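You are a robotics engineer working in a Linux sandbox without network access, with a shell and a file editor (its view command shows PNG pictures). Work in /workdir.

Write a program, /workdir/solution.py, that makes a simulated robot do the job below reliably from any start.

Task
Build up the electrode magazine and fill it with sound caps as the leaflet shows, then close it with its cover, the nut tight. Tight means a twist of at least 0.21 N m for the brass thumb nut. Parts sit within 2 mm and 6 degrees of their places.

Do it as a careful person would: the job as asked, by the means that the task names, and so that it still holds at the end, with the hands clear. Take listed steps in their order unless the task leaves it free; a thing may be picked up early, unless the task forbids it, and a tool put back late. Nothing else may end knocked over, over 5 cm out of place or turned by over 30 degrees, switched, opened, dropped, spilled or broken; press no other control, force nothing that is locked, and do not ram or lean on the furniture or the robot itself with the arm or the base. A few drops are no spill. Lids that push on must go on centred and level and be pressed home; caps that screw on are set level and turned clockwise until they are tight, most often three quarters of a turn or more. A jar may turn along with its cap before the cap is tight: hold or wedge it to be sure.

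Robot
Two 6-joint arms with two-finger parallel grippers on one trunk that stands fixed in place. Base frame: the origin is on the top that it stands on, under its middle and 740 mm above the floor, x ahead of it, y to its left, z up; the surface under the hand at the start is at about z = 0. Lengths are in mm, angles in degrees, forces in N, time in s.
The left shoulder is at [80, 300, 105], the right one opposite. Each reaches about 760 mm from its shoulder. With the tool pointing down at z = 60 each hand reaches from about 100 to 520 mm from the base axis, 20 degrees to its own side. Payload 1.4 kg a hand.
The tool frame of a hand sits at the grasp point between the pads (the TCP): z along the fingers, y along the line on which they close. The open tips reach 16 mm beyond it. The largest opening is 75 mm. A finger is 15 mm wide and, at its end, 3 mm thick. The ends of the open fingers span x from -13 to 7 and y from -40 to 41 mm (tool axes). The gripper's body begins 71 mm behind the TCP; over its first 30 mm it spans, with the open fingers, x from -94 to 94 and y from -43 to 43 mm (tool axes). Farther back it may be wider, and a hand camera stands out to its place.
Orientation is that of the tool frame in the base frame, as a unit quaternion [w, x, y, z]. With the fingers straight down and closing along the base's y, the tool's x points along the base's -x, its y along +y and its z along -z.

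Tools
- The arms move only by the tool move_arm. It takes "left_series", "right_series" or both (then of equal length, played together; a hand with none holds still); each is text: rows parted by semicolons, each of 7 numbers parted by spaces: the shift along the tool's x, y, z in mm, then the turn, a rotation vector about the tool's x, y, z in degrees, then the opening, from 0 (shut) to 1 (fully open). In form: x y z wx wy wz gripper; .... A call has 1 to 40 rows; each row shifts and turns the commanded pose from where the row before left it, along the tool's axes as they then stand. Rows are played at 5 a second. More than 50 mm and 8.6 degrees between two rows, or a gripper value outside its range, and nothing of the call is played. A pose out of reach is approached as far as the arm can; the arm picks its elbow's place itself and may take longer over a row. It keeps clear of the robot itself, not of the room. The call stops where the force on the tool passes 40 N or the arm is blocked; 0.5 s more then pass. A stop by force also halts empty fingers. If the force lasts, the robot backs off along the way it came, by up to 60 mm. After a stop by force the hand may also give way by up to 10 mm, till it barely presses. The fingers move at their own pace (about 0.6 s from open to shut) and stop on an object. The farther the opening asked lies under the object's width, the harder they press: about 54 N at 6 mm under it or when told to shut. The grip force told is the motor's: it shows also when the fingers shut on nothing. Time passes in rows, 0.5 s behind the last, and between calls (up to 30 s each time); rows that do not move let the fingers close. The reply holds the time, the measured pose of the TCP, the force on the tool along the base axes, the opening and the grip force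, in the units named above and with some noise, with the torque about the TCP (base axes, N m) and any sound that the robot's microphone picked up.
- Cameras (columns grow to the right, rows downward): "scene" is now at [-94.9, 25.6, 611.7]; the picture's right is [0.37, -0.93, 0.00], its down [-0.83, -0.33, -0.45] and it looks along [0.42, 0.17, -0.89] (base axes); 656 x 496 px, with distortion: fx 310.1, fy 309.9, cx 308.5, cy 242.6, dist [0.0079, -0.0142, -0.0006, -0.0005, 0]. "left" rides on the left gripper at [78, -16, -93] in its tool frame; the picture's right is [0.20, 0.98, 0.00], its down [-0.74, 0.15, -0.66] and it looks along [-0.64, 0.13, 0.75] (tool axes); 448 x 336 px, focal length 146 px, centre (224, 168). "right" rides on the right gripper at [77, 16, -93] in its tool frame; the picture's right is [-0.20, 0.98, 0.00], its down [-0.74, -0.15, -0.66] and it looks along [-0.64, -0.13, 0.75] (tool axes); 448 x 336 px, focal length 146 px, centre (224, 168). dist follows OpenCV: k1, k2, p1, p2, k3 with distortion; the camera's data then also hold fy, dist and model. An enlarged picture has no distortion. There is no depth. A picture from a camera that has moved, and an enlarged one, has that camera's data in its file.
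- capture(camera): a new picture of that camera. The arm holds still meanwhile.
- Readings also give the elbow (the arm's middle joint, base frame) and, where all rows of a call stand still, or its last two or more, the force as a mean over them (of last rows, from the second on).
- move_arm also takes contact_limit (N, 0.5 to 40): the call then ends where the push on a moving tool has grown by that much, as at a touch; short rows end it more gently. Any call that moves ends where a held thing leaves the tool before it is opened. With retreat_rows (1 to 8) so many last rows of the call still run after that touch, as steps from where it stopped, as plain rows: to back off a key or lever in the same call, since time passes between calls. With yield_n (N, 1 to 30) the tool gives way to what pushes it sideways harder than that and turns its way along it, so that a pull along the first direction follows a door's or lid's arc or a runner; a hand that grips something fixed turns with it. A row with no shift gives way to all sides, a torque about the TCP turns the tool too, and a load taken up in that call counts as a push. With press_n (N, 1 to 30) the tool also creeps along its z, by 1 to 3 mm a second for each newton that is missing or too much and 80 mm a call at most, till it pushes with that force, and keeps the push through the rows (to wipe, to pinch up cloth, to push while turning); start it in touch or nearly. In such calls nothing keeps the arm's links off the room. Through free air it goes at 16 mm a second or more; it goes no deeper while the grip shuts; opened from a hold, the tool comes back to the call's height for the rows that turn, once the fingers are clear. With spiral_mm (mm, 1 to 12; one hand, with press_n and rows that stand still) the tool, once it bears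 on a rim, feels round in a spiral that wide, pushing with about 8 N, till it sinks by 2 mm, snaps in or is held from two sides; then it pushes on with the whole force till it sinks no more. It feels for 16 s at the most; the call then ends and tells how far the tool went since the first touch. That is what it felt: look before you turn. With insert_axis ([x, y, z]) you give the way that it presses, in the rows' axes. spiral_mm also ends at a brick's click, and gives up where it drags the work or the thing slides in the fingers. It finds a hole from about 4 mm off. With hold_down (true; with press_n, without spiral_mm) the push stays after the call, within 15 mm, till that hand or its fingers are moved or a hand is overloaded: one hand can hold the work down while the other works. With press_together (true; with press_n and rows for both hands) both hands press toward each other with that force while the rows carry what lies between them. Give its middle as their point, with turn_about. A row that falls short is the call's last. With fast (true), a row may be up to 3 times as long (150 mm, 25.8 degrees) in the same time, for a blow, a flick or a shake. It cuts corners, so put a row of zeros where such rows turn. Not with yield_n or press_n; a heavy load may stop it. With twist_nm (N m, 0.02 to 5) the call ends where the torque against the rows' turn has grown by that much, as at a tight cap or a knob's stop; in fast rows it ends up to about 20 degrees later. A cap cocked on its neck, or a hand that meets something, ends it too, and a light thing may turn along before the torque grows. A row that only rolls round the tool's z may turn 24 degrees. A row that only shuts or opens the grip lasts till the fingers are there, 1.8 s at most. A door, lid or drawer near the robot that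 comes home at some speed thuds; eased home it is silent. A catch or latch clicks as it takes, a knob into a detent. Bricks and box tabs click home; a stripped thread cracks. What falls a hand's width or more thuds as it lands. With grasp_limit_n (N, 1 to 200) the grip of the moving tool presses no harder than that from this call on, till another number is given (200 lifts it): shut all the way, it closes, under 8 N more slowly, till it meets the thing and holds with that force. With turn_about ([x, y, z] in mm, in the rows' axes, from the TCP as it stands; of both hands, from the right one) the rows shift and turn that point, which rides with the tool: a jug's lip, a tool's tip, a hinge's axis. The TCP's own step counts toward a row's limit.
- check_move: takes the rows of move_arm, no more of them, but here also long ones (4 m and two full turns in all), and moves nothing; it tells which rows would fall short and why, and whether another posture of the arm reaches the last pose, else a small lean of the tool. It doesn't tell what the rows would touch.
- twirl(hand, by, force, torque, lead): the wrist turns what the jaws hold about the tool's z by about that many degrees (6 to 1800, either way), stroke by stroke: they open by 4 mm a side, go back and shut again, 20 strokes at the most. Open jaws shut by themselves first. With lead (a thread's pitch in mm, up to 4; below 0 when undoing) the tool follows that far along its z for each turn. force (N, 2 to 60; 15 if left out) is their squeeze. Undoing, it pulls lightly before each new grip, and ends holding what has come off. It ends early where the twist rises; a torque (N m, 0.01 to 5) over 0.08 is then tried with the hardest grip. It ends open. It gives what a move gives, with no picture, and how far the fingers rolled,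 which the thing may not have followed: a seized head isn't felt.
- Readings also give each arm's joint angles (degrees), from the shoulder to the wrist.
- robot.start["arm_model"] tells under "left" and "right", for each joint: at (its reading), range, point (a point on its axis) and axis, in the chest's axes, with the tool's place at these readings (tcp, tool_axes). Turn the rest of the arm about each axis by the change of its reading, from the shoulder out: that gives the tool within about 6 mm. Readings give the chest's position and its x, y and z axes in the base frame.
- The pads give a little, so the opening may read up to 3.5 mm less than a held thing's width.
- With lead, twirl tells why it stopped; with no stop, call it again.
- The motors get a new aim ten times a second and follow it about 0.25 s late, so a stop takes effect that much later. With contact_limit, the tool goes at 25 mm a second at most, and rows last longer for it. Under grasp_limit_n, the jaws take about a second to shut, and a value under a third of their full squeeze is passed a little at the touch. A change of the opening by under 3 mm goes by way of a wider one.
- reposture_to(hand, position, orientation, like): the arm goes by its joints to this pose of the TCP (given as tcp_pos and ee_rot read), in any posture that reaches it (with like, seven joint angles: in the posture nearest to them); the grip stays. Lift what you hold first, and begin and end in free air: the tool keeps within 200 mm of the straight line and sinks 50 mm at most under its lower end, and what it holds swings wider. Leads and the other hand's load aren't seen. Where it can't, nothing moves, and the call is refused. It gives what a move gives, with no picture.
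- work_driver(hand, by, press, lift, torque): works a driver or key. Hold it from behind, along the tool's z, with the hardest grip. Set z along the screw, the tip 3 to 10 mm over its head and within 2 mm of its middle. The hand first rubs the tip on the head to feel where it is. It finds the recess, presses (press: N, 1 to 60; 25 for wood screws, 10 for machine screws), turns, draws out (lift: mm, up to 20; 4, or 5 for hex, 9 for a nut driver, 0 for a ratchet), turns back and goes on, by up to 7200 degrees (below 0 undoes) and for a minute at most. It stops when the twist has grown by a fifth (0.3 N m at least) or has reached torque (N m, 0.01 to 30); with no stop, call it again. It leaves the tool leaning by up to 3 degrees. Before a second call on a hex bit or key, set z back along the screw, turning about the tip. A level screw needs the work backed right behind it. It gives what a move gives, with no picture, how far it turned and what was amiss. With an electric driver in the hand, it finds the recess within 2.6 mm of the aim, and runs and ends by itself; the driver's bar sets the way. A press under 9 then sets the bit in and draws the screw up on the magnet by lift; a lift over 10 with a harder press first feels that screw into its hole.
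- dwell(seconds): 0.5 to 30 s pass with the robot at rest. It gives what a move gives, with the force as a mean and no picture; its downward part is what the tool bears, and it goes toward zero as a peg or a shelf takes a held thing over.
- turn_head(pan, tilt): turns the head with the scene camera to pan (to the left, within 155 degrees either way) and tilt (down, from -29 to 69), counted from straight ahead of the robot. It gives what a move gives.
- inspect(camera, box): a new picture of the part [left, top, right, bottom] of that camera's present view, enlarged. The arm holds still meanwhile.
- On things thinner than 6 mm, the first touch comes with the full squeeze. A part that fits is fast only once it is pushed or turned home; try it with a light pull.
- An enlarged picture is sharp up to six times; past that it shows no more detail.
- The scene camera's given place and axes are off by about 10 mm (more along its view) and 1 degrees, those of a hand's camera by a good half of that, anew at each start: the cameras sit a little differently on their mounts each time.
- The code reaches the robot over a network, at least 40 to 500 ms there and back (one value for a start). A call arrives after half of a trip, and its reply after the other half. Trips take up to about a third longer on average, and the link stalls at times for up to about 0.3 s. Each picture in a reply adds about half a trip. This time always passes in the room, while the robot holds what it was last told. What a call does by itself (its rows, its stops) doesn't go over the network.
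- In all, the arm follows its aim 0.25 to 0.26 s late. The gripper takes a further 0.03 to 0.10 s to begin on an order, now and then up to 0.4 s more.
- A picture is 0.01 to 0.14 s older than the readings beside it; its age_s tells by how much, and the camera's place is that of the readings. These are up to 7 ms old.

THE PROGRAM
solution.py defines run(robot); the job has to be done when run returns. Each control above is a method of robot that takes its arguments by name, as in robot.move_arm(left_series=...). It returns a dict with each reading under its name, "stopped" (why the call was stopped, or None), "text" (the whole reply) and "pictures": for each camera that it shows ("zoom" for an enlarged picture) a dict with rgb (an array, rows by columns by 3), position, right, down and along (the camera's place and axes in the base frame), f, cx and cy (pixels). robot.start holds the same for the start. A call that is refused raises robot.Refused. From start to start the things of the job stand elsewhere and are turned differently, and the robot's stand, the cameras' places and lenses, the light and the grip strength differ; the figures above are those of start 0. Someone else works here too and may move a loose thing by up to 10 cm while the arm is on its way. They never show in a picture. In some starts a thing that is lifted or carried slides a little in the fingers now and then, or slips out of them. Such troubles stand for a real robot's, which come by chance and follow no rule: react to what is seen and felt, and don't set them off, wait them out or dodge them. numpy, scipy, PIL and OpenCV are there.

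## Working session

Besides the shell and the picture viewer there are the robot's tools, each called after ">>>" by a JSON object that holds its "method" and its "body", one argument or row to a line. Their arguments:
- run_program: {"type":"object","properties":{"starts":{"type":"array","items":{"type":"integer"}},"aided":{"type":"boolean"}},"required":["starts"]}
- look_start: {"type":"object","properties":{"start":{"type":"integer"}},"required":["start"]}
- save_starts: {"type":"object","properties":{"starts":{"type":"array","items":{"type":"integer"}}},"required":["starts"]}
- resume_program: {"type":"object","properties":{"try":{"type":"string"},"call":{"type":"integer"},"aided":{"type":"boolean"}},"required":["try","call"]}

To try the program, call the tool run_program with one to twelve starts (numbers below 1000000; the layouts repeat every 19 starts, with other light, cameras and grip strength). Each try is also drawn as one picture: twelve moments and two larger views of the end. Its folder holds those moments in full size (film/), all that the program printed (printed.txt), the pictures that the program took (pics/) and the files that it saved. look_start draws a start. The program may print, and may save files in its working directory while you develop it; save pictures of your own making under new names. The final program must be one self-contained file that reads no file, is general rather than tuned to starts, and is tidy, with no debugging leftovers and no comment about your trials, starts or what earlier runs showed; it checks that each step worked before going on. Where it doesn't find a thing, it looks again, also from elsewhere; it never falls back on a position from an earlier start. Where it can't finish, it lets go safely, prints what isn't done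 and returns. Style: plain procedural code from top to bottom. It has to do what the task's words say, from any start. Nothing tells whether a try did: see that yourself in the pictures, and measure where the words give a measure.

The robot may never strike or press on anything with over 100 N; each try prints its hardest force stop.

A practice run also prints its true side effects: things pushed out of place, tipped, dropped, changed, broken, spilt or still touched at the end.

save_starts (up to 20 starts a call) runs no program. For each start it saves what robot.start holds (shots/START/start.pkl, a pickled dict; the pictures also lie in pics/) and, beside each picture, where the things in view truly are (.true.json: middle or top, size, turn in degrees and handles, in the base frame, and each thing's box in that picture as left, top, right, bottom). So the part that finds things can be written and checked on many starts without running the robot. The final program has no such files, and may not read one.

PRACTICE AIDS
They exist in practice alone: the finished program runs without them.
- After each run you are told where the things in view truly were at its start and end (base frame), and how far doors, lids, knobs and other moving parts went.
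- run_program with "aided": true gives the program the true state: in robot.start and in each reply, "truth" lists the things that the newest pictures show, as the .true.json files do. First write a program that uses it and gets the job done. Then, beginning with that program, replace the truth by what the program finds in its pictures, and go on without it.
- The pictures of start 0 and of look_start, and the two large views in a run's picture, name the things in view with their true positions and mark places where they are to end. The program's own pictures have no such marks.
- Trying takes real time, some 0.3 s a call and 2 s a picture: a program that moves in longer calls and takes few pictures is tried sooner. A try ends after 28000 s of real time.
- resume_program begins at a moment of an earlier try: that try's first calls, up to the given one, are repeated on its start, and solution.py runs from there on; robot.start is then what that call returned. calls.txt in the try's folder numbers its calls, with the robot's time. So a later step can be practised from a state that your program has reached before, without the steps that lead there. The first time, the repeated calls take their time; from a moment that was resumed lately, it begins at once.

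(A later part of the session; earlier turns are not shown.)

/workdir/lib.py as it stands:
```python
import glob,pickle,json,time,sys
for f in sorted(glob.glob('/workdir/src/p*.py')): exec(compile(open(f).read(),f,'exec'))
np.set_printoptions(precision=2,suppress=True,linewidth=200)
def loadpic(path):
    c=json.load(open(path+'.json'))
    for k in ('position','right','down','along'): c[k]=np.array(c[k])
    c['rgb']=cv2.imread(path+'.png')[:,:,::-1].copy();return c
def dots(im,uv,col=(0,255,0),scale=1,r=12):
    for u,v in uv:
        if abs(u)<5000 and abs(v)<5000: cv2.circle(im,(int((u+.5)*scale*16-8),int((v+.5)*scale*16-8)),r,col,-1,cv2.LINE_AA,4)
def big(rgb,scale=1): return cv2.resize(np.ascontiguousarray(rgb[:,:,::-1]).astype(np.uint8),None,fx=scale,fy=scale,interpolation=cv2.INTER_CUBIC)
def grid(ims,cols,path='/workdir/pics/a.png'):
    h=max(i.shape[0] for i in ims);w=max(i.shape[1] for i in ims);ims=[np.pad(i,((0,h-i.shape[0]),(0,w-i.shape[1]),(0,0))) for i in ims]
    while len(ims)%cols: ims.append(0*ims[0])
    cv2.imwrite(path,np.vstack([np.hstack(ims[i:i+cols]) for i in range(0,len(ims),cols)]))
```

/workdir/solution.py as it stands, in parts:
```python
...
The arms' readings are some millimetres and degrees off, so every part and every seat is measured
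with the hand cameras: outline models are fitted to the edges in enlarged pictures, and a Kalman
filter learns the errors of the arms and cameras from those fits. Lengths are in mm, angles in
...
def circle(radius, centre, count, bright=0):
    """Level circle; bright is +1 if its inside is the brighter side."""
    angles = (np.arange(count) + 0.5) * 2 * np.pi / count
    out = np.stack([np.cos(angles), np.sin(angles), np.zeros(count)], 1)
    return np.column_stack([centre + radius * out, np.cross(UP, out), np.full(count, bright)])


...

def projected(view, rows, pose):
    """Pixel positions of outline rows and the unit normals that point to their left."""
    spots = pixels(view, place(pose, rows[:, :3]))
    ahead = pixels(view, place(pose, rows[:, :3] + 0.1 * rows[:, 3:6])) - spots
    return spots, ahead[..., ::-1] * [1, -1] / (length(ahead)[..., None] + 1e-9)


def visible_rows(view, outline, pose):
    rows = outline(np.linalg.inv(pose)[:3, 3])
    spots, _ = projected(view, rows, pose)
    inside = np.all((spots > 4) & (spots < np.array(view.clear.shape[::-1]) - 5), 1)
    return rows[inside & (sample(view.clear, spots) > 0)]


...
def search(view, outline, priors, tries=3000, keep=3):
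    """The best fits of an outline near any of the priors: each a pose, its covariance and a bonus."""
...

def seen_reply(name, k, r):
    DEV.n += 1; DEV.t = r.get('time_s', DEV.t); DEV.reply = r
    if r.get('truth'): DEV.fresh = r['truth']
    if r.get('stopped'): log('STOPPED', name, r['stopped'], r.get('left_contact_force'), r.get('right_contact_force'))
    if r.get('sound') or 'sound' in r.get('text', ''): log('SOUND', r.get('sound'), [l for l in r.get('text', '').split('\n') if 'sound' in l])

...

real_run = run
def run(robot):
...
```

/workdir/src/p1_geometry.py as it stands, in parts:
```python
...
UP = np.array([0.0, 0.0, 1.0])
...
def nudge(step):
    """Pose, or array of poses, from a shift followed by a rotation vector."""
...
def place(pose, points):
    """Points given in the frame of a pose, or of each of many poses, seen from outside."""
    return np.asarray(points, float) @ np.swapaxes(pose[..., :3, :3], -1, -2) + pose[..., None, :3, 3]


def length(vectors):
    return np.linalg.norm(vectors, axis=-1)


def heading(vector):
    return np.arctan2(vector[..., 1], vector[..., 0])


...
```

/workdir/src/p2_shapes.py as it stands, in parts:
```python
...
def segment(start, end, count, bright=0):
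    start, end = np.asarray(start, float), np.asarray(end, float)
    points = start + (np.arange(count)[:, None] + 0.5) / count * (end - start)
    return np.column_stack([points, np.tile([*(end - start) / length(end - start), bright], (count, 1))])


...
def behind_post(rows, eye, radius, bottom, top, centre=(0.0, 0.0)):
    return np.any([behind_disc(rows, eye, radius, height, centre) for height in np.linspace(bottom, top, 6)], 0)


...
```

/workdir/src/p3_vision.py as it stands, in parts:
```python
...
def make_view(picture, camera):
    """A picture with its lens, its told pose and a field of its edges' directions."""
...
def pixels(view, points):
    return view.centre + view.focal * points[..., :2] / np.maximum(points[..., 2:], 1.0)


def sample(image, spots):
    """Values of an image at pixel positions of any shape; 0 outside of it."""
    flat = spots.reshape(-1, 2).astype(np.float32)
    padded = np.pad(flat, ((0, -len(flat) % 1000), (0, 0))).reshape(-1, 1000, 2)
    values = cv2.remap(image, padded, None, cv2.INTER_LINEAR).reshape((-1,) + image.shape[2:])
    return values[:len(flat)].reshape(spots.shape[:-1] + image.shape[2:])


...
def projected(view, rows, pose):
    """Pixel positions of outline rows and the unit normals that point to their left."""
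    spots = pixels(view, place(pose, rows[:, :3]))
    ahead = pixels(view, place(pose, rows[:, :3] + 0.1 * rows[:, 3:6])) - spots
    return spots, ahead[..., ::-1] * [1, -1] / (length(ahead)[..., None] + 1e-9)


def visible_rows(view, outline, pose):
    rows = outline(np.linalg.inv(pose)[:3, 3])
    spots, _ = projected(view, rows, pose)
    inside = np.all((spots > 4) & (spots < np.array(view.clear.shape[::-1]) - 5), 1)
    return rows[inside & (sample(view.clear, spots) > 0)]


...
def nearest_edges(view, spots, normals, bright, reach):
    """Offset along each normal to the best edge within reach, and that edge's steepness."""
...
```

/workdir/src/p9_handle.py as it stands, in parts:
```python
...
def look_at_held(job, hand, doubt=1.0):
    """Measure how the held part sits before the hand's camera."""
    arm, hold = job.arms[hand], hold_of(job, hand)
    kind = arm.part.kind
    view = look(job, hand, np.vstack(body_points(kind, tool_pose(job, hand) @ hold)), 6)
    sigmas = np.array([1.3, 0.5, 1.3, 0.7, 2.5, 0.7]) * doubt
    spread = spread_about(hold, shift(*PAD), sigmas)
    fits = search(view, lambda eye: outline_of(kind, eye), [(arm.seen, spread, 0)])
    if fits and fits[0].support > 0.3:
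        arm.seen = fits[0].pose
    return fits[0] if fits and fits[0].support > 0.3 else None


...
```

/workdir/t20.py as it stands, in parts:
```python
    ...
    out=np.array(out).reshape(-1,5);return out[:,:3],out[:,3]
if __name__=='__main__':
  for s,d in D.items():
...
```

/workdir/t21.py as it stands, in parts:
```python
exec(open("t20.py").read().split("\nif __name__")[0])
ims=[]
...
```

```bash
cd /workdir; for s in 0 1; do echo == $s; cut -c1-230 runs/015_start$s/log.txt | tail -n +51 | grep -v '^  File\|^    ' | head -50; done
cat > play.py <<'EOF'
"""play.py RUNDIR : offline replay of a recorded try with the solution.py of that try (or SRC=path). Gives load(), PLAY."""
import pickle,cv2,numpy as np,sys,os,io
def load(d):
    R=[];f=open(d+'/rec.pkl','rb')
    while True:
        try: R.append(pickle.load(f))
        except Exception: break
    return R
def unpack(r):
    r=dict(r);r['pictures']={k:dict(p,rgb=cv2.imdecode(p['rgb'],1)) for k,p in r['pictures'].items()};return r
class Stop(BaseException): pass
class Player:
    class Refused(Exception): pass
    def __init__(s,R,G,upto=1e9): s.R=R;s.G=G;s.start=unpack(R[0][2]);s.i=0;s.upto=upto
    def __getattr__(s,name):
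        def call(**k):
            s.i+=1
            if s.i>=len(s.R) or s.i>s.upto: raise Stop()
            n,kk,r=s.R[s.i]
            if n!=name: print('DIVERGED at',s.i,n,name);raise Stop()
            if isinstance(r,str): s.G['DEV'].n+=1;raise s.Refused(r)
            r=unpack(r);s.G['seen_reply'](name,k,r);return r
        return call
def setup(d,src=None,out=None):
    G={'__name__':'sol'};p=src or d+'/solution.py';exec(compile(open(p).read(),p,'exec'),G)
    G['DEV'].out=out or io.StringIO();return G,load(d)
def go(G,R,upto=1e9):
    try: G['real_run'](Player(R,G,upto))
    except Stop: pass
    return G['DEV'].job
def overlay(G,store):
    """Keep (call number, view, outline, fits) of every search."""
    f=G['search']
    def g(view,outline,priors,*a,**k):
        r=f(view,outline,priors,*a,**k);store.append((G['DEV'].n,view,outline,priors,r));return r
    G['search']=g
def draw(G,item,scale=1,prior=False):
    n,view,outline,priors,fits=item
    im=cv2.resize(np.ascontiguousarray(np.clip(view.image*np.where(view.clear[...,None]>0,1,.7),0,255)[:,:,::-1]).astype(np.uint8),None,fx=scale,fy=scale,interpolation=cv2.INTER_CUBIC)
    for pose,col in ([(priors[0][0],(255,0,255))] if prior or not fits else [])+[(f.pose,(0,255,0)) for f in fits[:1]]:
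        rows=G['visible_rows'](view,outline,pose)
        for u,v in G['projected'](view,rows,pose)[0]: cv2.circle(im,(int((u+.5)*scale*16-8),int((v+.5)*scale*16-8)),12,col,-1,cv2.LINE_AA,4)
    cv2.putText(im,f"{n} "+(f"{fits[0].support:.2f}" if fits else ''),(4,16),0,.5,(0,255,255),1,cv2.LINE_AA);return im
def grid(ims,cols,path='/workdir/pics/a.png'):
    h=max(i.shape[0] for i in ims);w=max(i.shape[1] for i in ims);ims=[np.pad(i,((0,h-i.shape[0]),(0,w-i.shape[1]),(0,0))) for i in ims]
    while len(ims)%cols: ims.append(0*ims[0])
    cv2.imwrite(path,np.vstack([np.hstack(ims[i:i+cols]) for i in range(0,len(ims),cols)]))
if __name__=='__main__':
    # play.py RUN first last [cols] [scale]: overlays of the searches between these calls
    d='/workdir/runs/'+sys.argv[1];a,b=int(sys.argv[2]),int(sys.argv[3]);G,R=setup(d);S=[];overlay(G,S)
    try: go(G,R,b)
    except Exception as e: print('EXC',repr(e))
    S=[s for s in S if a<=s[0]<=b];print(len(S))
    grid([draw(G,s,float(sys.argv[5]) if len(sys.argv)>5 else 1) for s in S],int(sys.argv[4]) if len(sys.argv)>4 else 4)
EOF
python3 - <<'EOF'
import sys;sys.path.insert(0,'/workdir')
from play import *
R=load('/workdir/runs/015_start2')
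for i in (68,69,70,71,72):
    n,k,r=R[i]
    if n=='move_arm': print(i,len(k['right_series'].split(';')),r['text'][:900])
EOF
```

```text
== 0
 105  139.9 seat_part left
 105  139.9   put_in left
 107  144.6     look_at_magazine -> sup 0.89 surp 6.17 n 196 [ 1.   0.4  1.1 -0.1  0.  -0.2] rel [58.   0.4 45.9] lean 0.50 yaw -165.00 open 17.30 true [295.0, 143.0, 57.0] tilt 1
 108  144.6     look_at_held -> sup 0.63 surp 0.19 n 55 [-0.4 -0.1  0.4  0.1  0.2 -0. ] rel [58.4  0.6 46.3] lean 0.67 yaw -165.00 open 17.30 true [295.0, 143.0, 57.0] tilt 1
 109  146.7     move_tool -> True [18 12] miss [ 0.8 -0.7 -0.4] F [0.4, -2.7, 2.7]
 110  146.7     look_at_magazine -> sup 0.89 surp 3.15 n 186 [ 0.6  0.6 -0.   0.1 -0.1 -0. ] rel [57.3 -0.3 35.4] lean 0.08 yaw -165.31 open 17.30 true [296.0, 143.0, 46.0] tilt 0
 111  149.3     move_tool -> True [9. 0.] miss [-0.  -0.1  0.8] F [1.2, 1.3, 3.0]
 112  149.3     look_at_magazine -> sup 0.88 surp 3.57 n 156 [-0.2  0.3  0.4 -0.1  0.1 -0.1] rel [58.5  0.1 24.7] lean 0.39 yaw -165.18 open 17.30 true [295.0, 144.0, 36.0] tilt 0
 113  149.3     look_at_held -> sup 0.49 surp 0.68 n 55 [ 0.7  0.2 -0.5  0.3 -1.1  0. ] rel [57.8 -0.2 24.2] lean 1.52 yaw -165.16 open 17.30 true [295.0, 144.0, 36.0] tilt 0
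 113  149.3   put_in -> True
 113  149.3   let_go left
 115  153.1     move_tool -> True [12 25 45] miss [0.4 0.2 0.4] F [-1.1, -0.7, -3.6]
 115  153.1   let_go -> True
 115  153.1 seat_part -> True
 115  153.1 plan_grasp -> copper [166.5 100.4  11. ] lean 0.00 left tilt 31.00 q [-47.8 -22.  148.4  33.8  22.4  38.6]
 115  153.1 pick left
 117  156.7   look_at_part -> sup 0.64 surp 0.29 n 63 [ 1.1 -0.5  0.4 -0.1 -0.1 -0. ] copper [167.4 100.3  11. ] lean 0.00 true [166.0, 108.0, 11.0] tilt 0
 118  158.8   move_tool -> True [30 16] miss [ 0.3  0.5 -2.6] F [1.2, -0.1, 3.3]
 119  158.8   look_at_part -> sup 0.65 surp 0.14 n 63 [ 0.4 -0.4  0.2 -0.  -0.   0. ] copper [167.8 100.1  11. ] lean 0.00 true [166.0, 108.0, 11.0] tilt 0
 120  160.7   move_tool -> True [8 0] miss [-0.   0.7 -1.3] F [0.7, 1.9, 2.9]
 121  160.7   look_at_part -> sup 0.62 surp 0.35 n 64 [ 0.2 -0.8  0.2 -0.  -0.  -0. ] copper [167.8  99.5  11.1] lean 0.00 true [166.0, 108.0, 11.0] tilt 0
 122  162.4   move_tool -> True [0] miss [-1.3  0.9 -1.4] F [0.8, 1.2, -3.5]
 123  162.4   look_at_part -> sup 0.62 surp 0.37 n 64 [-0.8 -0.   0.2 -0.   0.  -0. ] copper [167.1  99.5  11.1] lean 0.00 true [166.0, 108.0, 11.0] tilt 0
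 124  164.1   move_tool -> True [0] miss [-0.3  0.4 -1.1] F [0.5, -0.1, -4.7]
 125  164.1   look_at_part -> sup 0.61 surp 1.01 n 64 [ 0.4 -0.5  0.4 -0.  -0.   0. ] copper [167.3  99.2  11.2] lean 0.00 true [166.0, 108.0, 11.0] tilt 0
 127  167.6   move_tool -> True [12 45] miss [ 1.3  0.8 -0.1] F [-0.1, -1.7, -4.7]
 128  167.6   look_at_held -> sup 0.73 surp 4.97 n 33 [-3.2 -0.3  1.9 -0.3 -2.  -0. ] rel [125.9 116.7  48.3] lean 2.21 yaw 134.41 open 14.30 true [166.0, 108.0, 57.0] tilt 1
 128  167.6 pick -> held
 128  167.6 seat_part left
 128  167.6   set_down left
 130  174.1     move_tool -> True [20.   8.  -0.5] miss [ 0.8 -0.8  3.7] F [0.2, -0.9, 3.6]
 130  174.1     let_go left
 132  177.4       move_tool -> True [12 25 45] miss [ 1.  -1.3  1.3] F [-0.2, 0.8, -4.7]
 132  177.4     let_go -> True
 132  177.4   set_down -> True
 132  177.4 seat_part -> True
 132  177.4 plan_grasp -> copper [108.8 163.6  11. ] lean 0.00 left tilt 24.00 q [-71.7 -40.9 154.9  51.8 -14.  -40. ]
 132  177.4 pick left
 134  181.2   look_at_part -> sup 0.62 surp 1.17 n 66 [ 3.8 -0.5  0.6 -0.  -0.1 -0. ] copper [112.4 163.4  11.1] lean 0.00 true [107.0, 170.0, 11.0] tilt 0
 135  183.2   move_tool -> True [30 16] miss [ 0.2 -0.2 -2.5] F [-3.2, -1.5, 3.3]
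 136  183.2   look_at_part -> sup 0.61 surp 0.90 n 64 [-1.5  0.9  0.2  0.1  0.  -0. ] copper [111.  164.1  11.1] lean 0.01 true [107.0, 170.0, 11.0] tilt 0
 137  185.1   move_tool -> True [8 0] miss [ 0.9  1.  -1.4] F [-1.0, -1.2, 2.7]
 138  185.1   look_at_part -> sup 0.63 surp 0.33 n 64 [-0.5 -0.5  0.2  0.  -0.  -0. ] copper [110.5 163.6  11.1] lean 0.01 true [107.0, 170.0, 11.0] tilt 0
 139  186.9   move_tool -> True [0] miss [ 1.5  0.2 -1. ] F [1.4, 3.7, -3.3]
 140  186.9   look_at_part -> sup 0.61 surp 0.30 n 63 [-0.4 -0.3  0.2  0.  -0.  -0. ] copper [110.1 163.4  11.2] lean 0.02 true [107.0, 170.0, 11.0] tilt 0
 140  186.9 Traceback (most recent call last):
ValueError: The truth value of an array with more than one element is ambiguous. Use a.any() or a.all()

 140  186.9 END 262.29
== 1
 110  174.3     look_at_magazine -> sup 0.81 surp 13.65 n 204 [ 1.5 -0.1  1.1 -0.2  0.2  0.3] rel [60.6  4.9 51.1] lean 1.14 yaw -135.04 open 17.40 true [205.0, -195.0, 63.0] tilt 2
 111  174.3     look_at_held -> sup 0.59 surp 0.15 n 52 [-0.4  0.   0.3  0.1  0.3 -0. ] rel [61.   5.2 51.3] lean 1.51 yaw -135.02 open 17.40 true [205.0, -195.0, 63.0] tilt 2
 112  177.3     move_tool -> True [18 12] miss [ 1.2 -0.8  0.3] F [1.8, -1.2, 3.6]
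 113  177.3     look_at_magazine -> sup 0.83 surp 8.59 n 190 [0.2 0.9 0.3 0.1 0.1 0.1] rel [57.6  0.6 36.1] lean 0.24 yaw -134.95 open 17.40 true [208.0, -190.0, 47.0] tilt 0
 114  180.2     move_tool -> True [9. 0.] miss [-0.4  1.  -0.2] F [0.9, -0.8, 3.5]
 115  180.2     look_at_magazine -> sup 0.78 surp 8.50 n 169 [ 0.2 -0.7  0.  -0.2 -0.  -0.1] rel [59.4 -0.2 23.8] lean 0.42 yaw -134.20 open 17.40 true [206.0, -190.0, 35.0] tilt 0
 116  180.2     look_at_held -> sup 0.34 surp 0.94 n 53 [ 1.  -0.2 -0.6 -0.2 -1.5  0. ] rel [58.6 -0.7 23.2] lean 1.93 yaw -134.19 open 17.40 true [206.0, -190.0, 35.0] tilt 0
 116  180.2   put_in -> True
 116  180.2   let_go right
 118  185.0     move_tool -> True [12 25 45] miss [-0.2 -0.   0.4] F [-0.1, 0.4, -3.6]
 118  185.0   let_go -> True
 118  185.0 seat_part -> True
 118  185.0 plan_grasp -> copper [ 122.2 -137.8   11. ] lean 0.00 right tilt 8.00 q [ 72.7 -19.9 142.7  46.2   2.7  26. ]
 118  185.0 pick right
 120  188.0   look_at_part -> sup 0.65 surp 0.80 n 66 [ 4.7 -1.9 -0.2 -0.   0.  -0. ] copper [ 126.9 -139.4   11. ] lean 0.00 true [117.0, -147.0, 11.0] tilt 0
 121  190.8   move_tool -> True [30 16] miss [-1.7  0.9 -0.2] F [-2.0, -0.8, 3.1]
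 122  190.8   look_at_part -> sup 0.64 surp 0.28 n 66 [ 0.7 -0.2 -0.2 -0.  -0.  -0. ] copper [ 127.5 -139.4   11. ] lean 0.00 true [117.0, -147.0, 11.0] tilt 0
 123  193.3   move_tool -> True [8 0] miss [ 0.9  0.6 -0.5] F [-1.7, 0.3, 2.7]
 124  193.3   look_at_part -> sup 0.60 surp 0.49 n 66 [-1.   0.1  0.2  0.1  0.   0. ] copper [ 126.6 -139.5   11. ] lean 0.00 true [117.0, -147.0, 11.0] tilt 0
 125  195.5   move_tool -> True [0] miss [ 0.  -0.7 -0.2] F [2.1, 1.3, -3.2]
 126  195.5   look_at_part -> sup 0.59 surp 0.76 n 66 [-0.8  1.2  0.2  0.1  0.   0. ] copper [ 125.9 -138.6   11. ] lean 0.01 true [117.0, -147.0, 11.0] tilt 0
 126  195.5 Traceback (most recent call last):
ValueError: The truth value of an array with more than one element is ambiguous. Use a.any() or a.all()

 126  195.5 END 258.55
70 13 time_s: 84.2
left_tcp_pos: [-232.1, 559.2, 154.7]
left_ee_rot: [-0.037, 0.926, -0.36, -0.109]
left_contact_force: [2.3, -1.4, -0.5]
left_mean force: [1.83, -1.37, -0.11]
left_torque: [0.04, -0.11, -0.04]
left_opening: 75.0
left_gripper_force: 0.1
left_joint angles: [-138.2, 25.1, 0.0, 66.1, 75.6, 90.4, -0.6]
left_elbow: [-38.0, 387.9, 343.9]
right_tcp_pos: [261.4, -271.0, 125.0]
right_ee_rot: [0.382, -0.598, 0.702, -0.063]
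right_contact_force: [1.0, 2.2, 4.0]
right_mean force: [0.83, 2.21, 4.14]
right_torque: [-0.02, 0.13, -0.12]
right_opening: 75.0
right_gripper_force: 0.1
right_joint angles: [4.0, -54.7, 0.0, 144.9, 47.5, 71.1, -69.5]
right_elbow: [-135.0, -314.0, 258.2]
right joints allow a turn about the tool's z of: [220.0, -40.0]
chest position: [-0.0, -0.0, 105.0]
chest axes: [[1.0, 0.0, 0.0], [0.0, 1.0, 0.0], [0.0, 0.0, 1.0]]
head pan, tilt: [-34.9, 55.0]
72 18 time_s: 86.8
left_tcp_pos: [-232.1, 559.2, 154.7]
left_ee_rot: [-0.037, 0.926, -0.36, -0.109]
left_contact_force: [1.4, -2.3, -1.3]
left_torque: [-0.01, -0.1, -0.02]
left_opening: 75.0
left_gripper_force: 0.1
left_joint angles: [-138.2, 25.2, 0.0, 66.1, 75.6, 90.4, -0.6]
left_elbow: [-38.0, 387.9, 343.9]
right_tcp_pos: [222.2, -261.8, 109.7]
right_ee_rot: [0.268, -0.365, 0.891, -0.011]
right_contact_force: [-1.8, -4.0, -4.9]
right_torque: [0.07, -0.08, 0.14]
right_opening: 75.0
right_gripper_force: 0.0
right_joint angles: [19.4, -46.6, 0.0, 139.0, 56.5, 89.7, -25.1]
right_elbow: [-102.1, -356.9, 286.0]
right hand out of reach, approached as far as the arm can: row 7 (row 7: the arm would meet the robot's body; short by 7.0 mm and 8.0 degrees)
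right joints allow a turn about the tool's z of: [0.0, -80.0]
chest position: [-0.0, -0.0, 105.0]
chest axes: [[1.0, 0.0, 0.0], [0.0, 1.0, 0.0], [0
```

```bash
cd /workdir; time python3 play.py 015_start0 62 94 4
```

```text
17
real	0m22.235s
user	0m21.742s
sys	0m0.700s
```

View /workdir/pics/a.png

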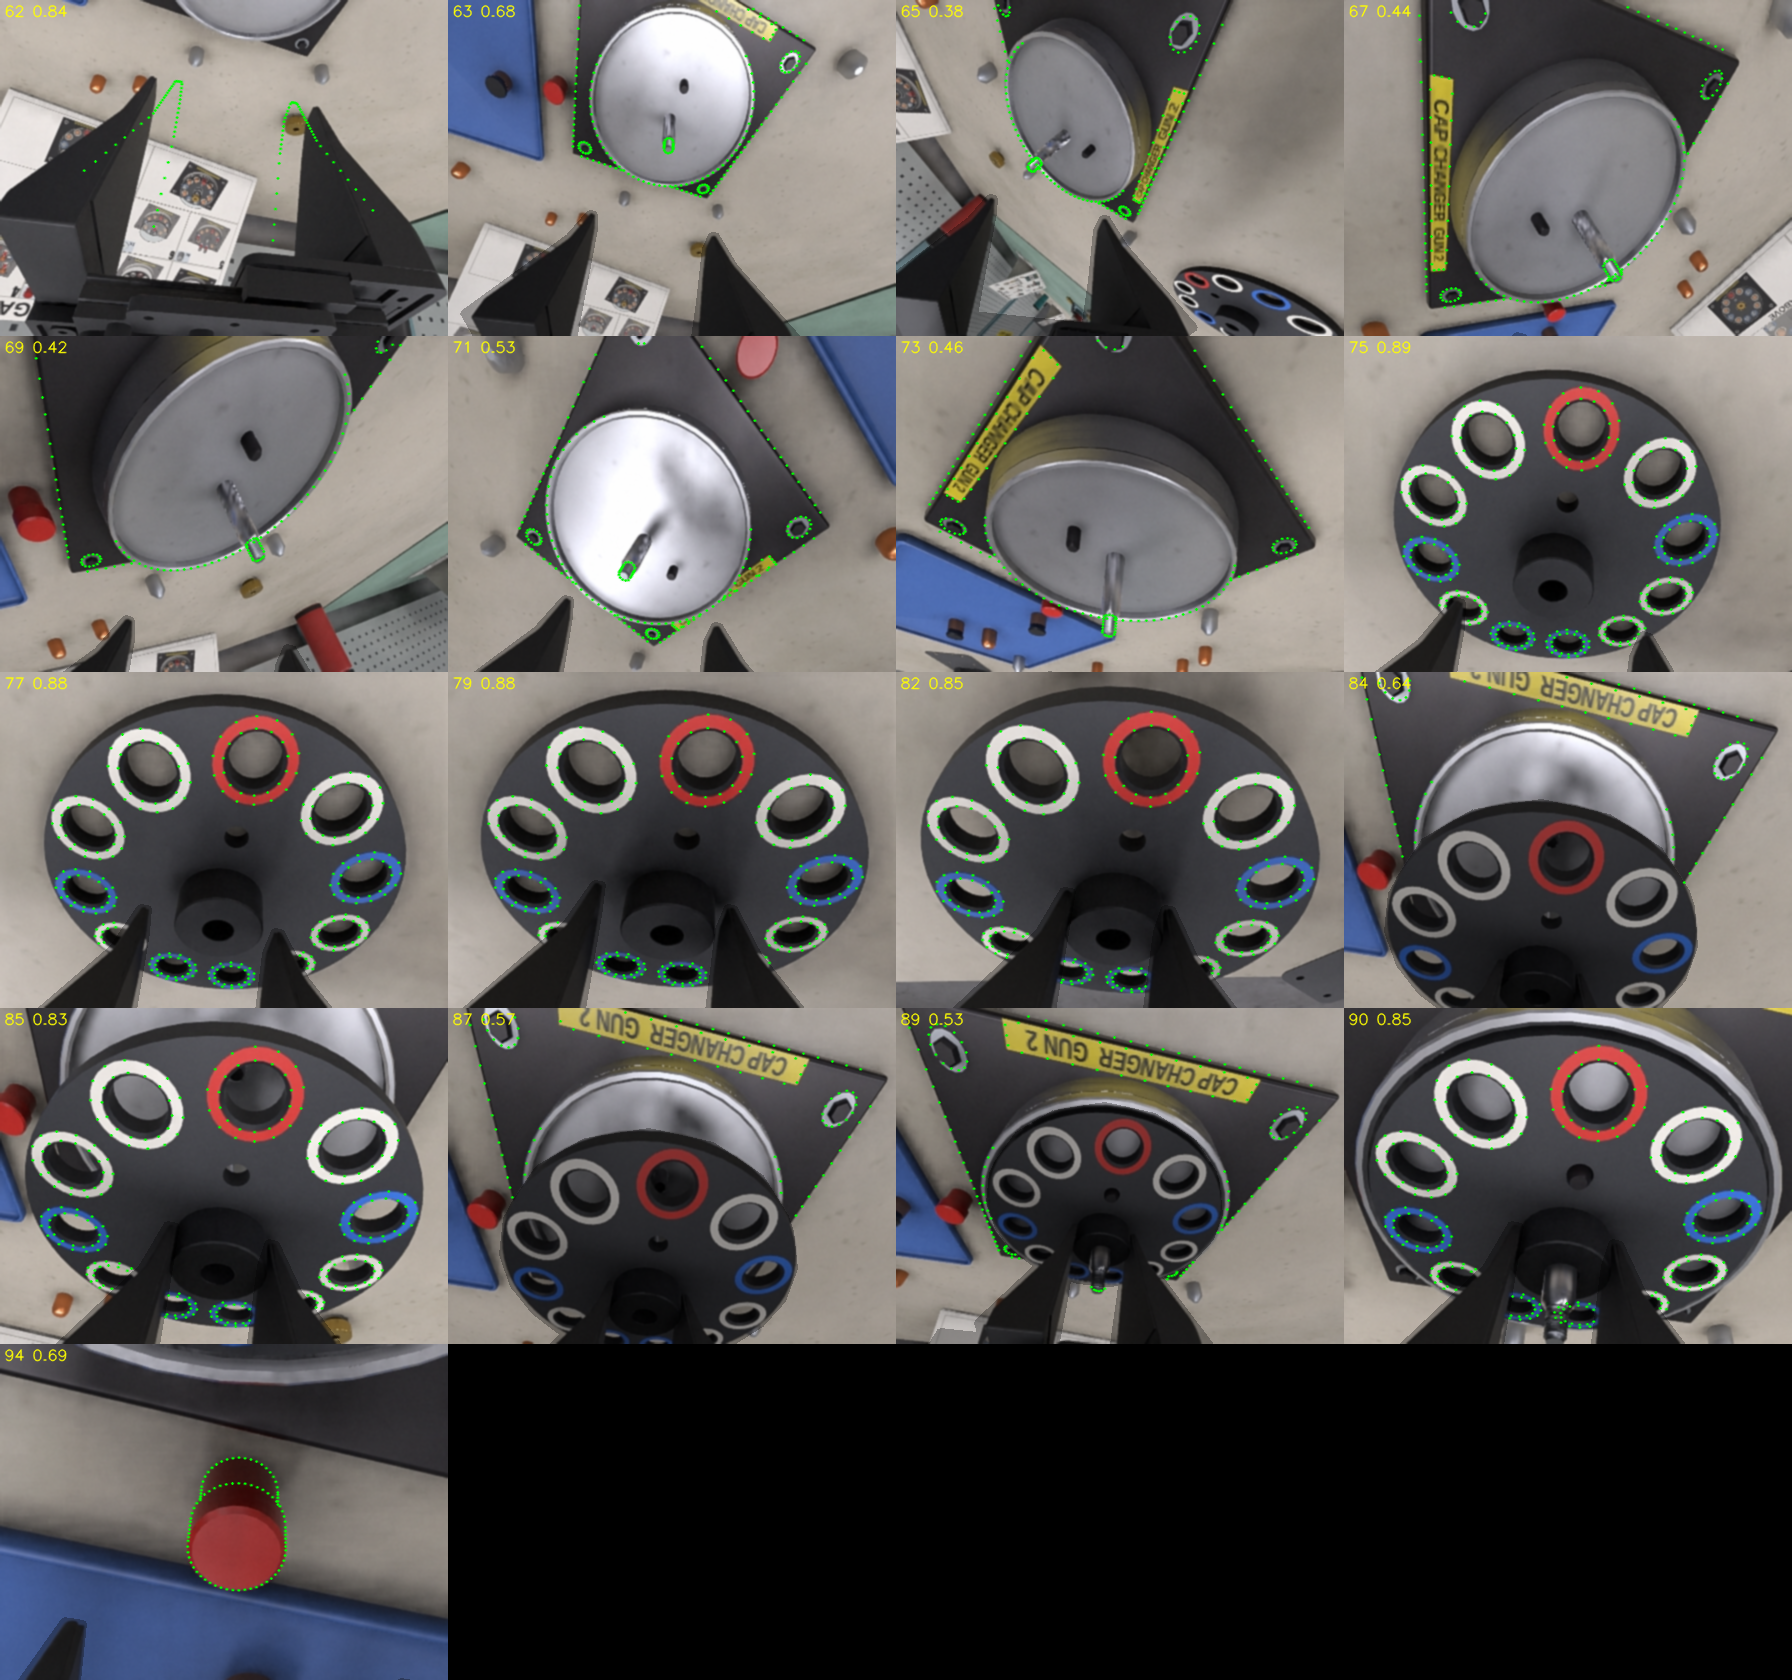

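```bash
cd /workdir; cat > t27.py <<'EOF'
from play import *
out=[]
for d,upto in (('015_start0',90),('015_start1',97),('015_start2',73)):
    G,R=setup('runs/'+d);S=[];overlay(G,S)
    try: go(G,R,upto)
    except Exception as e: print(repr(e))
    for n,view,outline,priors,fits in S:
        if view.camera!='scene' and fits and len(outline(np.array([50,50,200.])))==len(G['outline_of']('housing',np.array([50,50,200.]))):
            raw=unpack(R[n][2])['pictures']['zoom']
            out.append(dict(d=d,n=n,pic=raw,pose=fits[0].pose,clear=view.clear,sup=fits[0].support))
pickle.dump(out,open('hviews2.pkl','wb'));print(len(out),[(o['n'],round(o['sup'],2)) for o in out])
EOF
python3 t27.py; python3 - <<'EOF'
exec(open('/workdir/lib.py').read())
H=pickle.load(open('/workdir/hviews2.pkl','rb'))
ims=[]
for i in (2,5,6,8):
    h=H[i];v=make_view(h['pic'],'left');im=big(h['pic']['rgb'],2)
    rows=visible_rows(v,housing_outline,h['pose']);dots(im,projected(v,rows,h['pose'])[0],scale=2);ims.append(im)
grid(ims,2)
EOF
```

```text
21 [(63, np.float64(0.68)), (65, np.float64(0.38)), (67, np.float64(0.44)), (69, np.float64(0.42)), (71, np.float64(0.53)), (73, np.float64(0.46)), (84, np.float64(0.64)), (87, np.float64(0.57)), (89, np.float64(0.53)), (68, np.float64(0.65)), (70, np.float64(0.42)), (72, np.float64(0.4)), (74, np.float64(0.45)), (76, np.float64(0.38)), (78, np.float64(0.55)), (91, np.float64(0.63)), (94, np.float64(0.62)), (96, np.float64(0.58)), (69, np.float64(0.61)), (71, np.float64(0.38)), (73, np.float64(0.45))]
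```

View /workdir/pics/a.png

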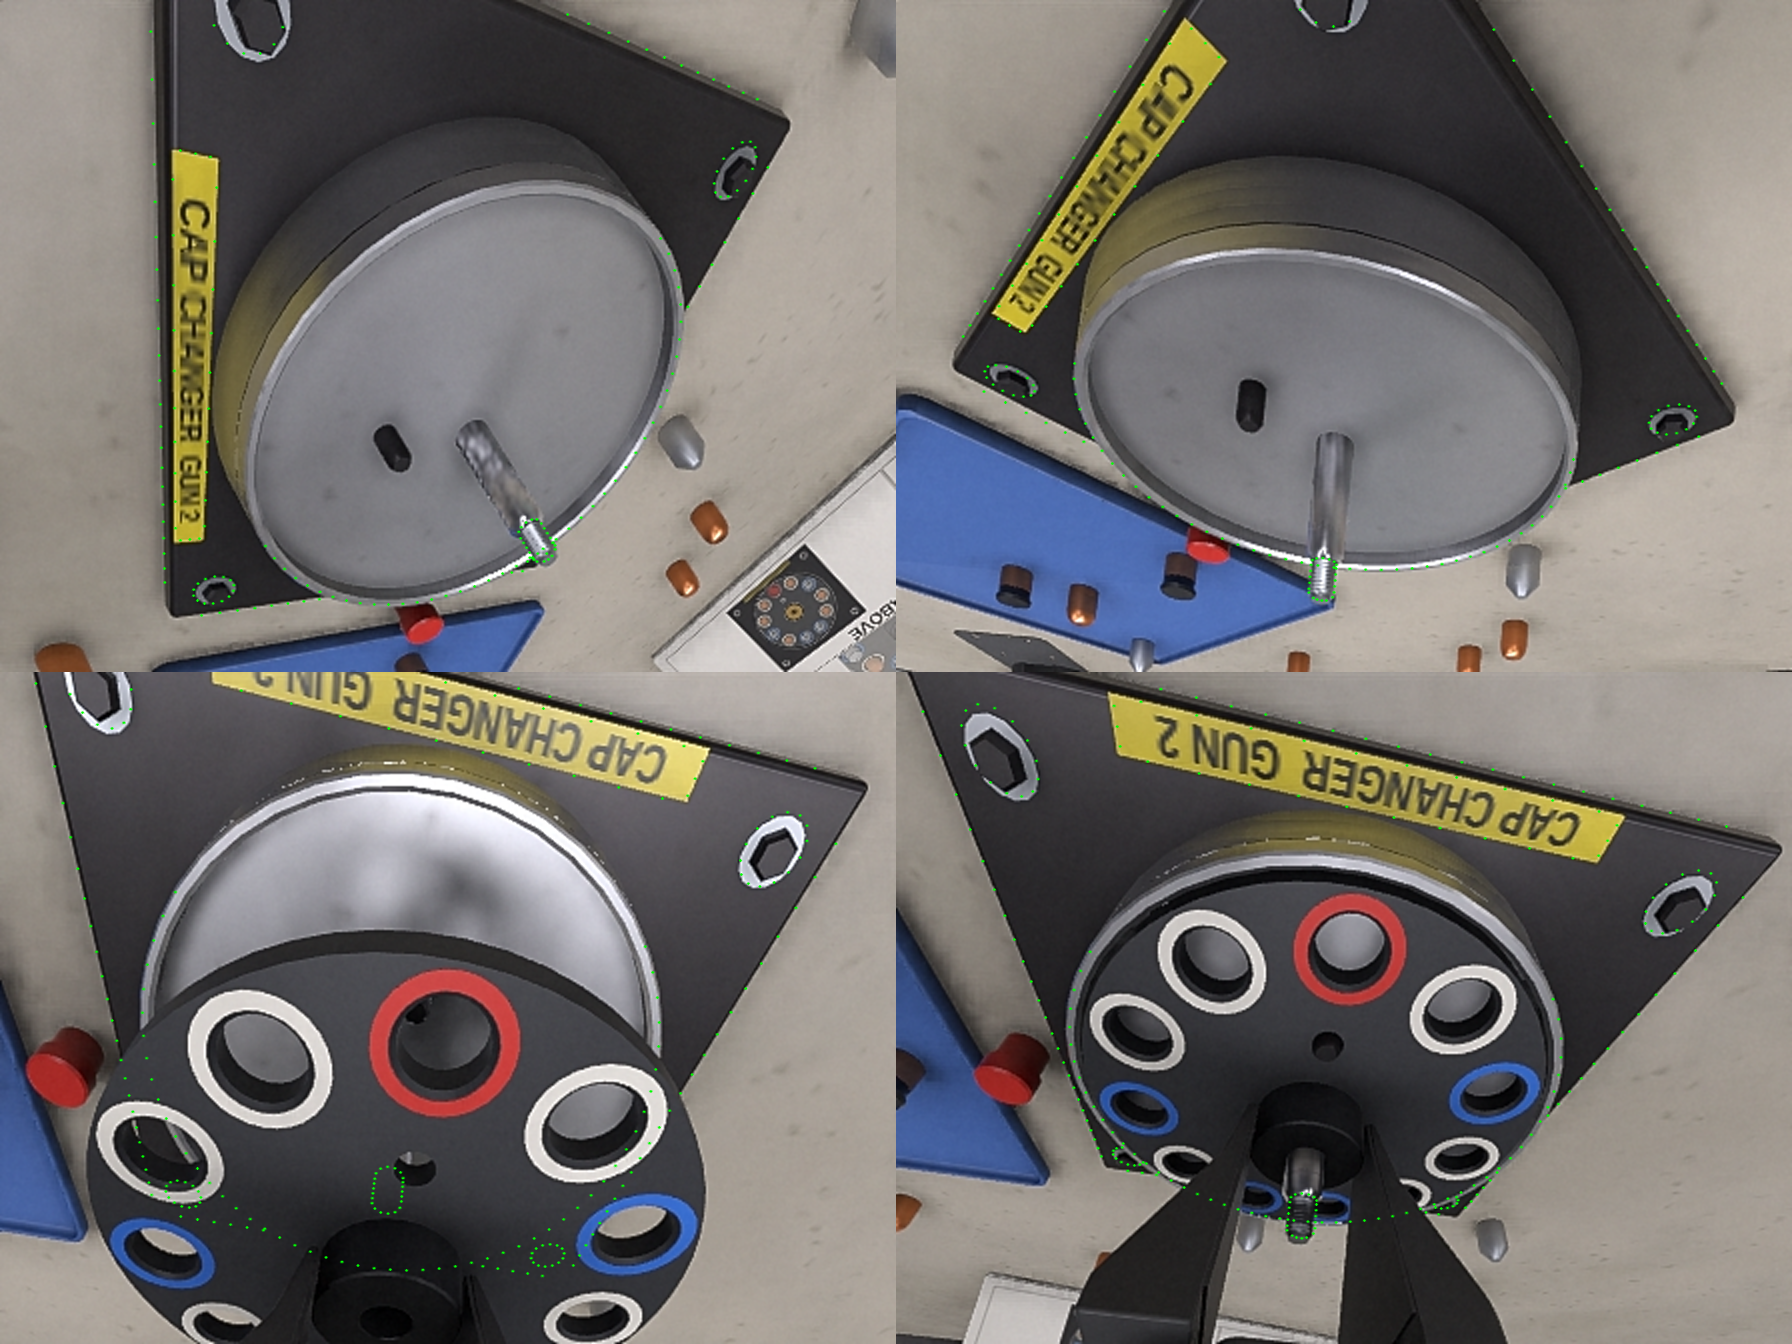

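```bash
cd /workdir; cat > t28.py <<'EOF'
exec(open('/workdir/lib.py').read())
from scipy.optimize import least_squares
H=pickle.load(open('/workdir/hviews2.pkl','rb'))
P0=dict(hu=88,hv=95,top=8,bot=0,bev=1.5,l0=77.5,l1=87,lv=55,lz=8.2,wu=74,wv=81,wz=9.5,wr=7,rimz=30,pinu=32,pinr=4,pinz=34,pintop=36,pintr=2.5,sz0=65,sz1=75,stop=76,sr=4,floor=24)
names=list(P0)
def model(p,eye):
    p=SimpleNamespace(**dict(zip(names,p)))
    rows=[circle(p.wr,np.array([u,v,p.wz]),14,1) for u in (-p.wu,p.wu) for v in (-p.wv,p.wv)]
    C=np.array([[-1,-1,0],[1,-1,0],[1,1,0],[-1,1,0]])*[p.hu-p.bev,p.hv-p.bev,0]
    for a,b in zip(C,np.roll(C,-1,0)):
        m=(a+b)/2;o=m/length(m);near=(eye-m)@o>0
        c=m+UP*(p.bot+p.bev if near else p.top-p.bev);n=np.cross(eye-c,b-a);n=n/length(n)*np.sign(n@o)
        rows.append(segment(a+c-m+p.bev*n,b+c-m+p.bev*n,26,-1)[1:-1])
    L=np.array([[p.l0,-p.lv,p.lz],[p.l1,-p.lv,p.lz],[p.l1,p.lv,p.lz],[p.l0,p.lv,p.lz]])
    rows+=[segment(L[i],L[(i+1)%4],c,1) for i,c in enumerate((4,14,4,14))]
    rows.append(circle(77,p.rimz*UP,70,1))
    for u,r,z0,z1,n in ((p.pinu,p.pinr,p.floor+1,p.pinz-1,5),(0,p.sr,66,74,5),(0,6,26,60,10)):
        e=eye[:2]-[u,0]
        for a in heading(e)+np.arccos(r/length(e))*np.array([-1,1]): rows.append(segment((u+r*np.cos(a),r*np.sin(a),z0),(u+r*np.cos(a),r*np.sin(a),z1),n))
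    rows+=[circle(p.pinr,np.array([p.pinu,0,p.floor]),12),circle(p.pintr,np.array([p.pinu,0,p.pintop]),12),circle(3.2,p.stop*UP,12),circle(6,p.floor*UP,12)]
    return np.vstack(rows)
G=np.repeat(np.arange(11),[56,96,36,70,10,10,20,12,12,12,12]);GN='washer plate label rim pin m8 shaft pinfoot pintop m8top foot'.split()
p=np.array(list(P0.values()),float)
V=[]
for h in H:
    v=make_view(h['pic'],'left');v.clear=h['clear'];V.append(v)
poses=[h['pose'] for h in H]
for it,reach in enumerate((6,4,3,2.5,2)):
    O=[]
    for v,T,h in zip(V,poses,H):
        eye=np.linalg.inv(T)[:3,3];rows=model(p,eye);sp,nr=projected(v,rows,T)
        ok=np.all((sp>6)&(sp<np.array([442,330])),1)&(sample(v.clear,sp)>0)
        ok&=~((G<3)&behind_post(rows,eye,77.5,9,30));ok&=~((G==3)&(rows[:,:2]@eye[:2]>77**2))
        for g,u,s in ((7,32,1),(8,32,-1),(9,0,-1),(10,0,1)): ok&=~((G==g)&(s*((rows[:,:2]-[u,0])@(eye[:2]-[u,0]))<0.2*4*length(eye[:2])))
        if h['n']>80: ok&=G<4
        off,st=nearest_edges(v,sp,nr,rows[:,6],reach);ok&=st>4*v.grain+3
        O.append((eye,ok,(sp+off[:,None]*nr)[ok],nr[ok]))
    def res(x,split=False):
        r=[]
        for i,(v,T,(eye,ok,e,nr)) in enumerate(zip(V,poses,O)):
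            r.append(((e-pixels(v,place(T@nudge(x[len(p)+6*i:][:6]*[1,1,1,.01,.01,.01]),model(x[:len(p)],eye)[ok,:3])))*nr).sum(1))
        if split: return r
        return np.concatenate(r+[(x[:len(p)]-list(P0.values()))*np.array([30 if n=='bot' else .3 for n in names])])
    from scipy.sparse import lil_matrix
    x0=np.append(p,np.zeros(6*len(V)));n=len(res(x0));S=lil_matrix((n,len(x0)),dtype=int);S[:,:len(p)]=1;k=0
    for i,o in enumerate(O): S[k:k+o[1].sum(),len(p)+6*i:len(p)+6*i+6]=1;k+=o[1].sum()
    x=x0
    for _ in range(4):
        r=res(x);J=np.zeros((n,len(x)))
        for j in range(len(p)): d=x.copy();d[j]+=1e-3;J[:,j]=(res(d)-r)/1e-3
        for j in range(6):
            d=x.copy();d[len(p)+j::6]+=1e-3;c=(res(d)-r)/1e-3;k=0
            for i,o in enumerate(O): m=o[1].sum();J[k:k+m,len(p)+6*i+j]=c[k:k+m];k+=m
        w=1/(1+(r/(.2*reach))**2);w[-len(p):]=1
        x=x-np.linalg.solve(J.T@(w[:,None]*J)+1e-4*np.eye(len(x)),J.T@(w*r))
    r=res(x,True);p=x[:len(p)];poses=[T@nudge(x[len(p)+6*i:][:6]*[1,1,1,.01,.01,.01]) for i,T in enumerate(poses)]
    g=np.concatenate([G[o[1]] for o in O]);r=np.concatenate(r)
    print({n:round(float(v),2) for n,v in zip(names,p)});print('   ',{GN[k]:round(float(np.median(np.abs(r[g==k]))),2) for k in range(11)})
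ims=[]
for i in (2,5,6,8):
    im=big(H[i]['pic']['rgb'],2);dots(im,projected(V[i],model(p,O[i][0])[O[i][1]],poses[i])[0],scale=2,r=20);ims.append(im)
grid(ims,2)
EOF
time python3 t28.py
```

```text
{'hu': 88.03, 'hv': 94.95, 'top': 7.76, 'bot': 0.0, 'bev': 1.5, 'l0': 78.15, 'l1': 87.32, 'lv': 55.25, 'lz': 7.98, 'wu': 73.26, 'wv': 80.22, 'wz': 8.95, 'wr': 7.01, 'rimz': 30.51, 'pinu': 32.12, 'pinr': 3.78, 'pinz': 34.54, 'pintop': 35.48, 'pintr': 2.83, 'sz0': 65.0, 'sz1': 75.0, 'stop': 76.39, 'sr': 3.88, 'floor': 24.11}
    {'washer': 0.19, 'plate': 0.13, 'label': 0.16, 'rim': 0.27, 'pin': 0.13, 'm8': 0.39, 'shaft': 0.38, 'pinfoot': 0.2, 'pintop': 0.15, 'm8top': 0.39, 'foot': 0.26}
{'hu': 88.05, 'hv': 94.96, 'top': 7.67, 'bot': 0.0, 'bev': 1.41, 'l0': 78.17, 'l1': 87.34, 'lv': 55.27, 'lz': 7.96, 'wu': 73.29, 'wv': 80.23, 'wz': 8.9, 'wr': 7.02, 'rimz': 30.55, 'pinu': 32.12, 'pinr': 3.78, 'pinz': 34.0, 'pintop': 35.44, 'pintr': 2.87, 'sz0': 65.0, 'sz1': 75.0, 'stop': 76.58, 'sr': 3.98, 'floor': 24.04}
    {'washer': 0.17, 'plate': 0.11, 'label': 0.15, 'rim': 0.23, 'pin': 0.11, 'm8': 0.23, 'shaft': 0.32, 'pinfoot': 0.18, 'pintop': 0.13, 'm8top': 0.33, 'foot': 0.25}
{'hu': 88.04, 'hv': 94.97, 'top': 7.54, 'bot': 0.0, 'bev': 1.32, 'l0': 78.16, 'l1': 87.33, 'lv': 55.27, 'lz': 7.92, 'wu': 73.27, 'wv': 80.23, 'wz': 8.83, 'wr': 7.02, 'rimz': 30.49, 'pinu': 32.11, 'pinr': 3.78, 'pinz': 34.0, 'pintop': 35.38, 'pintr': 2.87, 'sz0': 65.0, 'sz1': 75.0, 'stop': 76.52, 'sr': 4.01, 'floor': 23.98}
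    {'washer': 0.16, 'plate': 0.1, 'label': 0.14, 'rim': 0.22, 'pin': 0.12, 'm8': 0.21, 'shaft': 0.3, 'pinfoot': 0.19, 'pintop': 0.14, 'm8top': 0.32, 'foot': 0.23}
{'hu': 88.03, 'hv': 94.98, 'top': 7.54, 'bot': 0.0, 'bev': 1.32, 'l0': 78.16, 'l1': 87.33, 'lv': 55.27, 'lz': 7.95, 'wu': 73.27, 'wv': 80.23, 'wz': 8.84, 'wr': 7.02, 'rimz': 30.52, 'pinu': 32.1, 'pinr': 3.78, 'pinz': 34.0, 'pintop': 35.41, 'pintr': 2.86, 'sz0': 65.0, 'sz1': 75.0, 'stop': 76.53, 'sr': 4.01, 'floor': 23.99}
    {'washer': 0.16, 'plate': 0.09, 'label': 0.13, 'rim': 0.21, 'pin': 0.11, 'm8': 0.19, 'shaft': 0.28, 'pinfoot': 0.19, 'pintop': 0.13, 'm8top': 0.3, 'foot': 0.21}
{'hu': 88.03, 'hv': 94.98, 'top': 7.48, 'bot': 0.0, 'bev': 1.29, 'l0': 78.16, 'l1': 87.32, 'lv': 55.26, 'lz': 7.95, 'wu': 73.26, 'wv': 80.23, 'wz': 8.82, 'wr': 7.02, 'rimz': 30.53, 'pinu': 32.1, 'pinr': 3.78, 'pinz': 34.01, 'pintop': 35.41, 'pintr': 2.86, 'sz0': 65.0, 'sz1': 75.0, 'stop': 76.53, 'sr': 4.01, 'floor': 23.98}
    {'washer': 0.16, 'plate': 0.09, 'label': 0.12, 'rim': 0.21, 'pin': 0.11, 'm8': 0.18, 'shaft': 0.27, 'pinfoot': 0.18, 'pintop': 0.12, 'm8top': 0.28, 'foot': 0.22}
real	0m10.156s
user	0m12.355s
sys	0m0.072s
```

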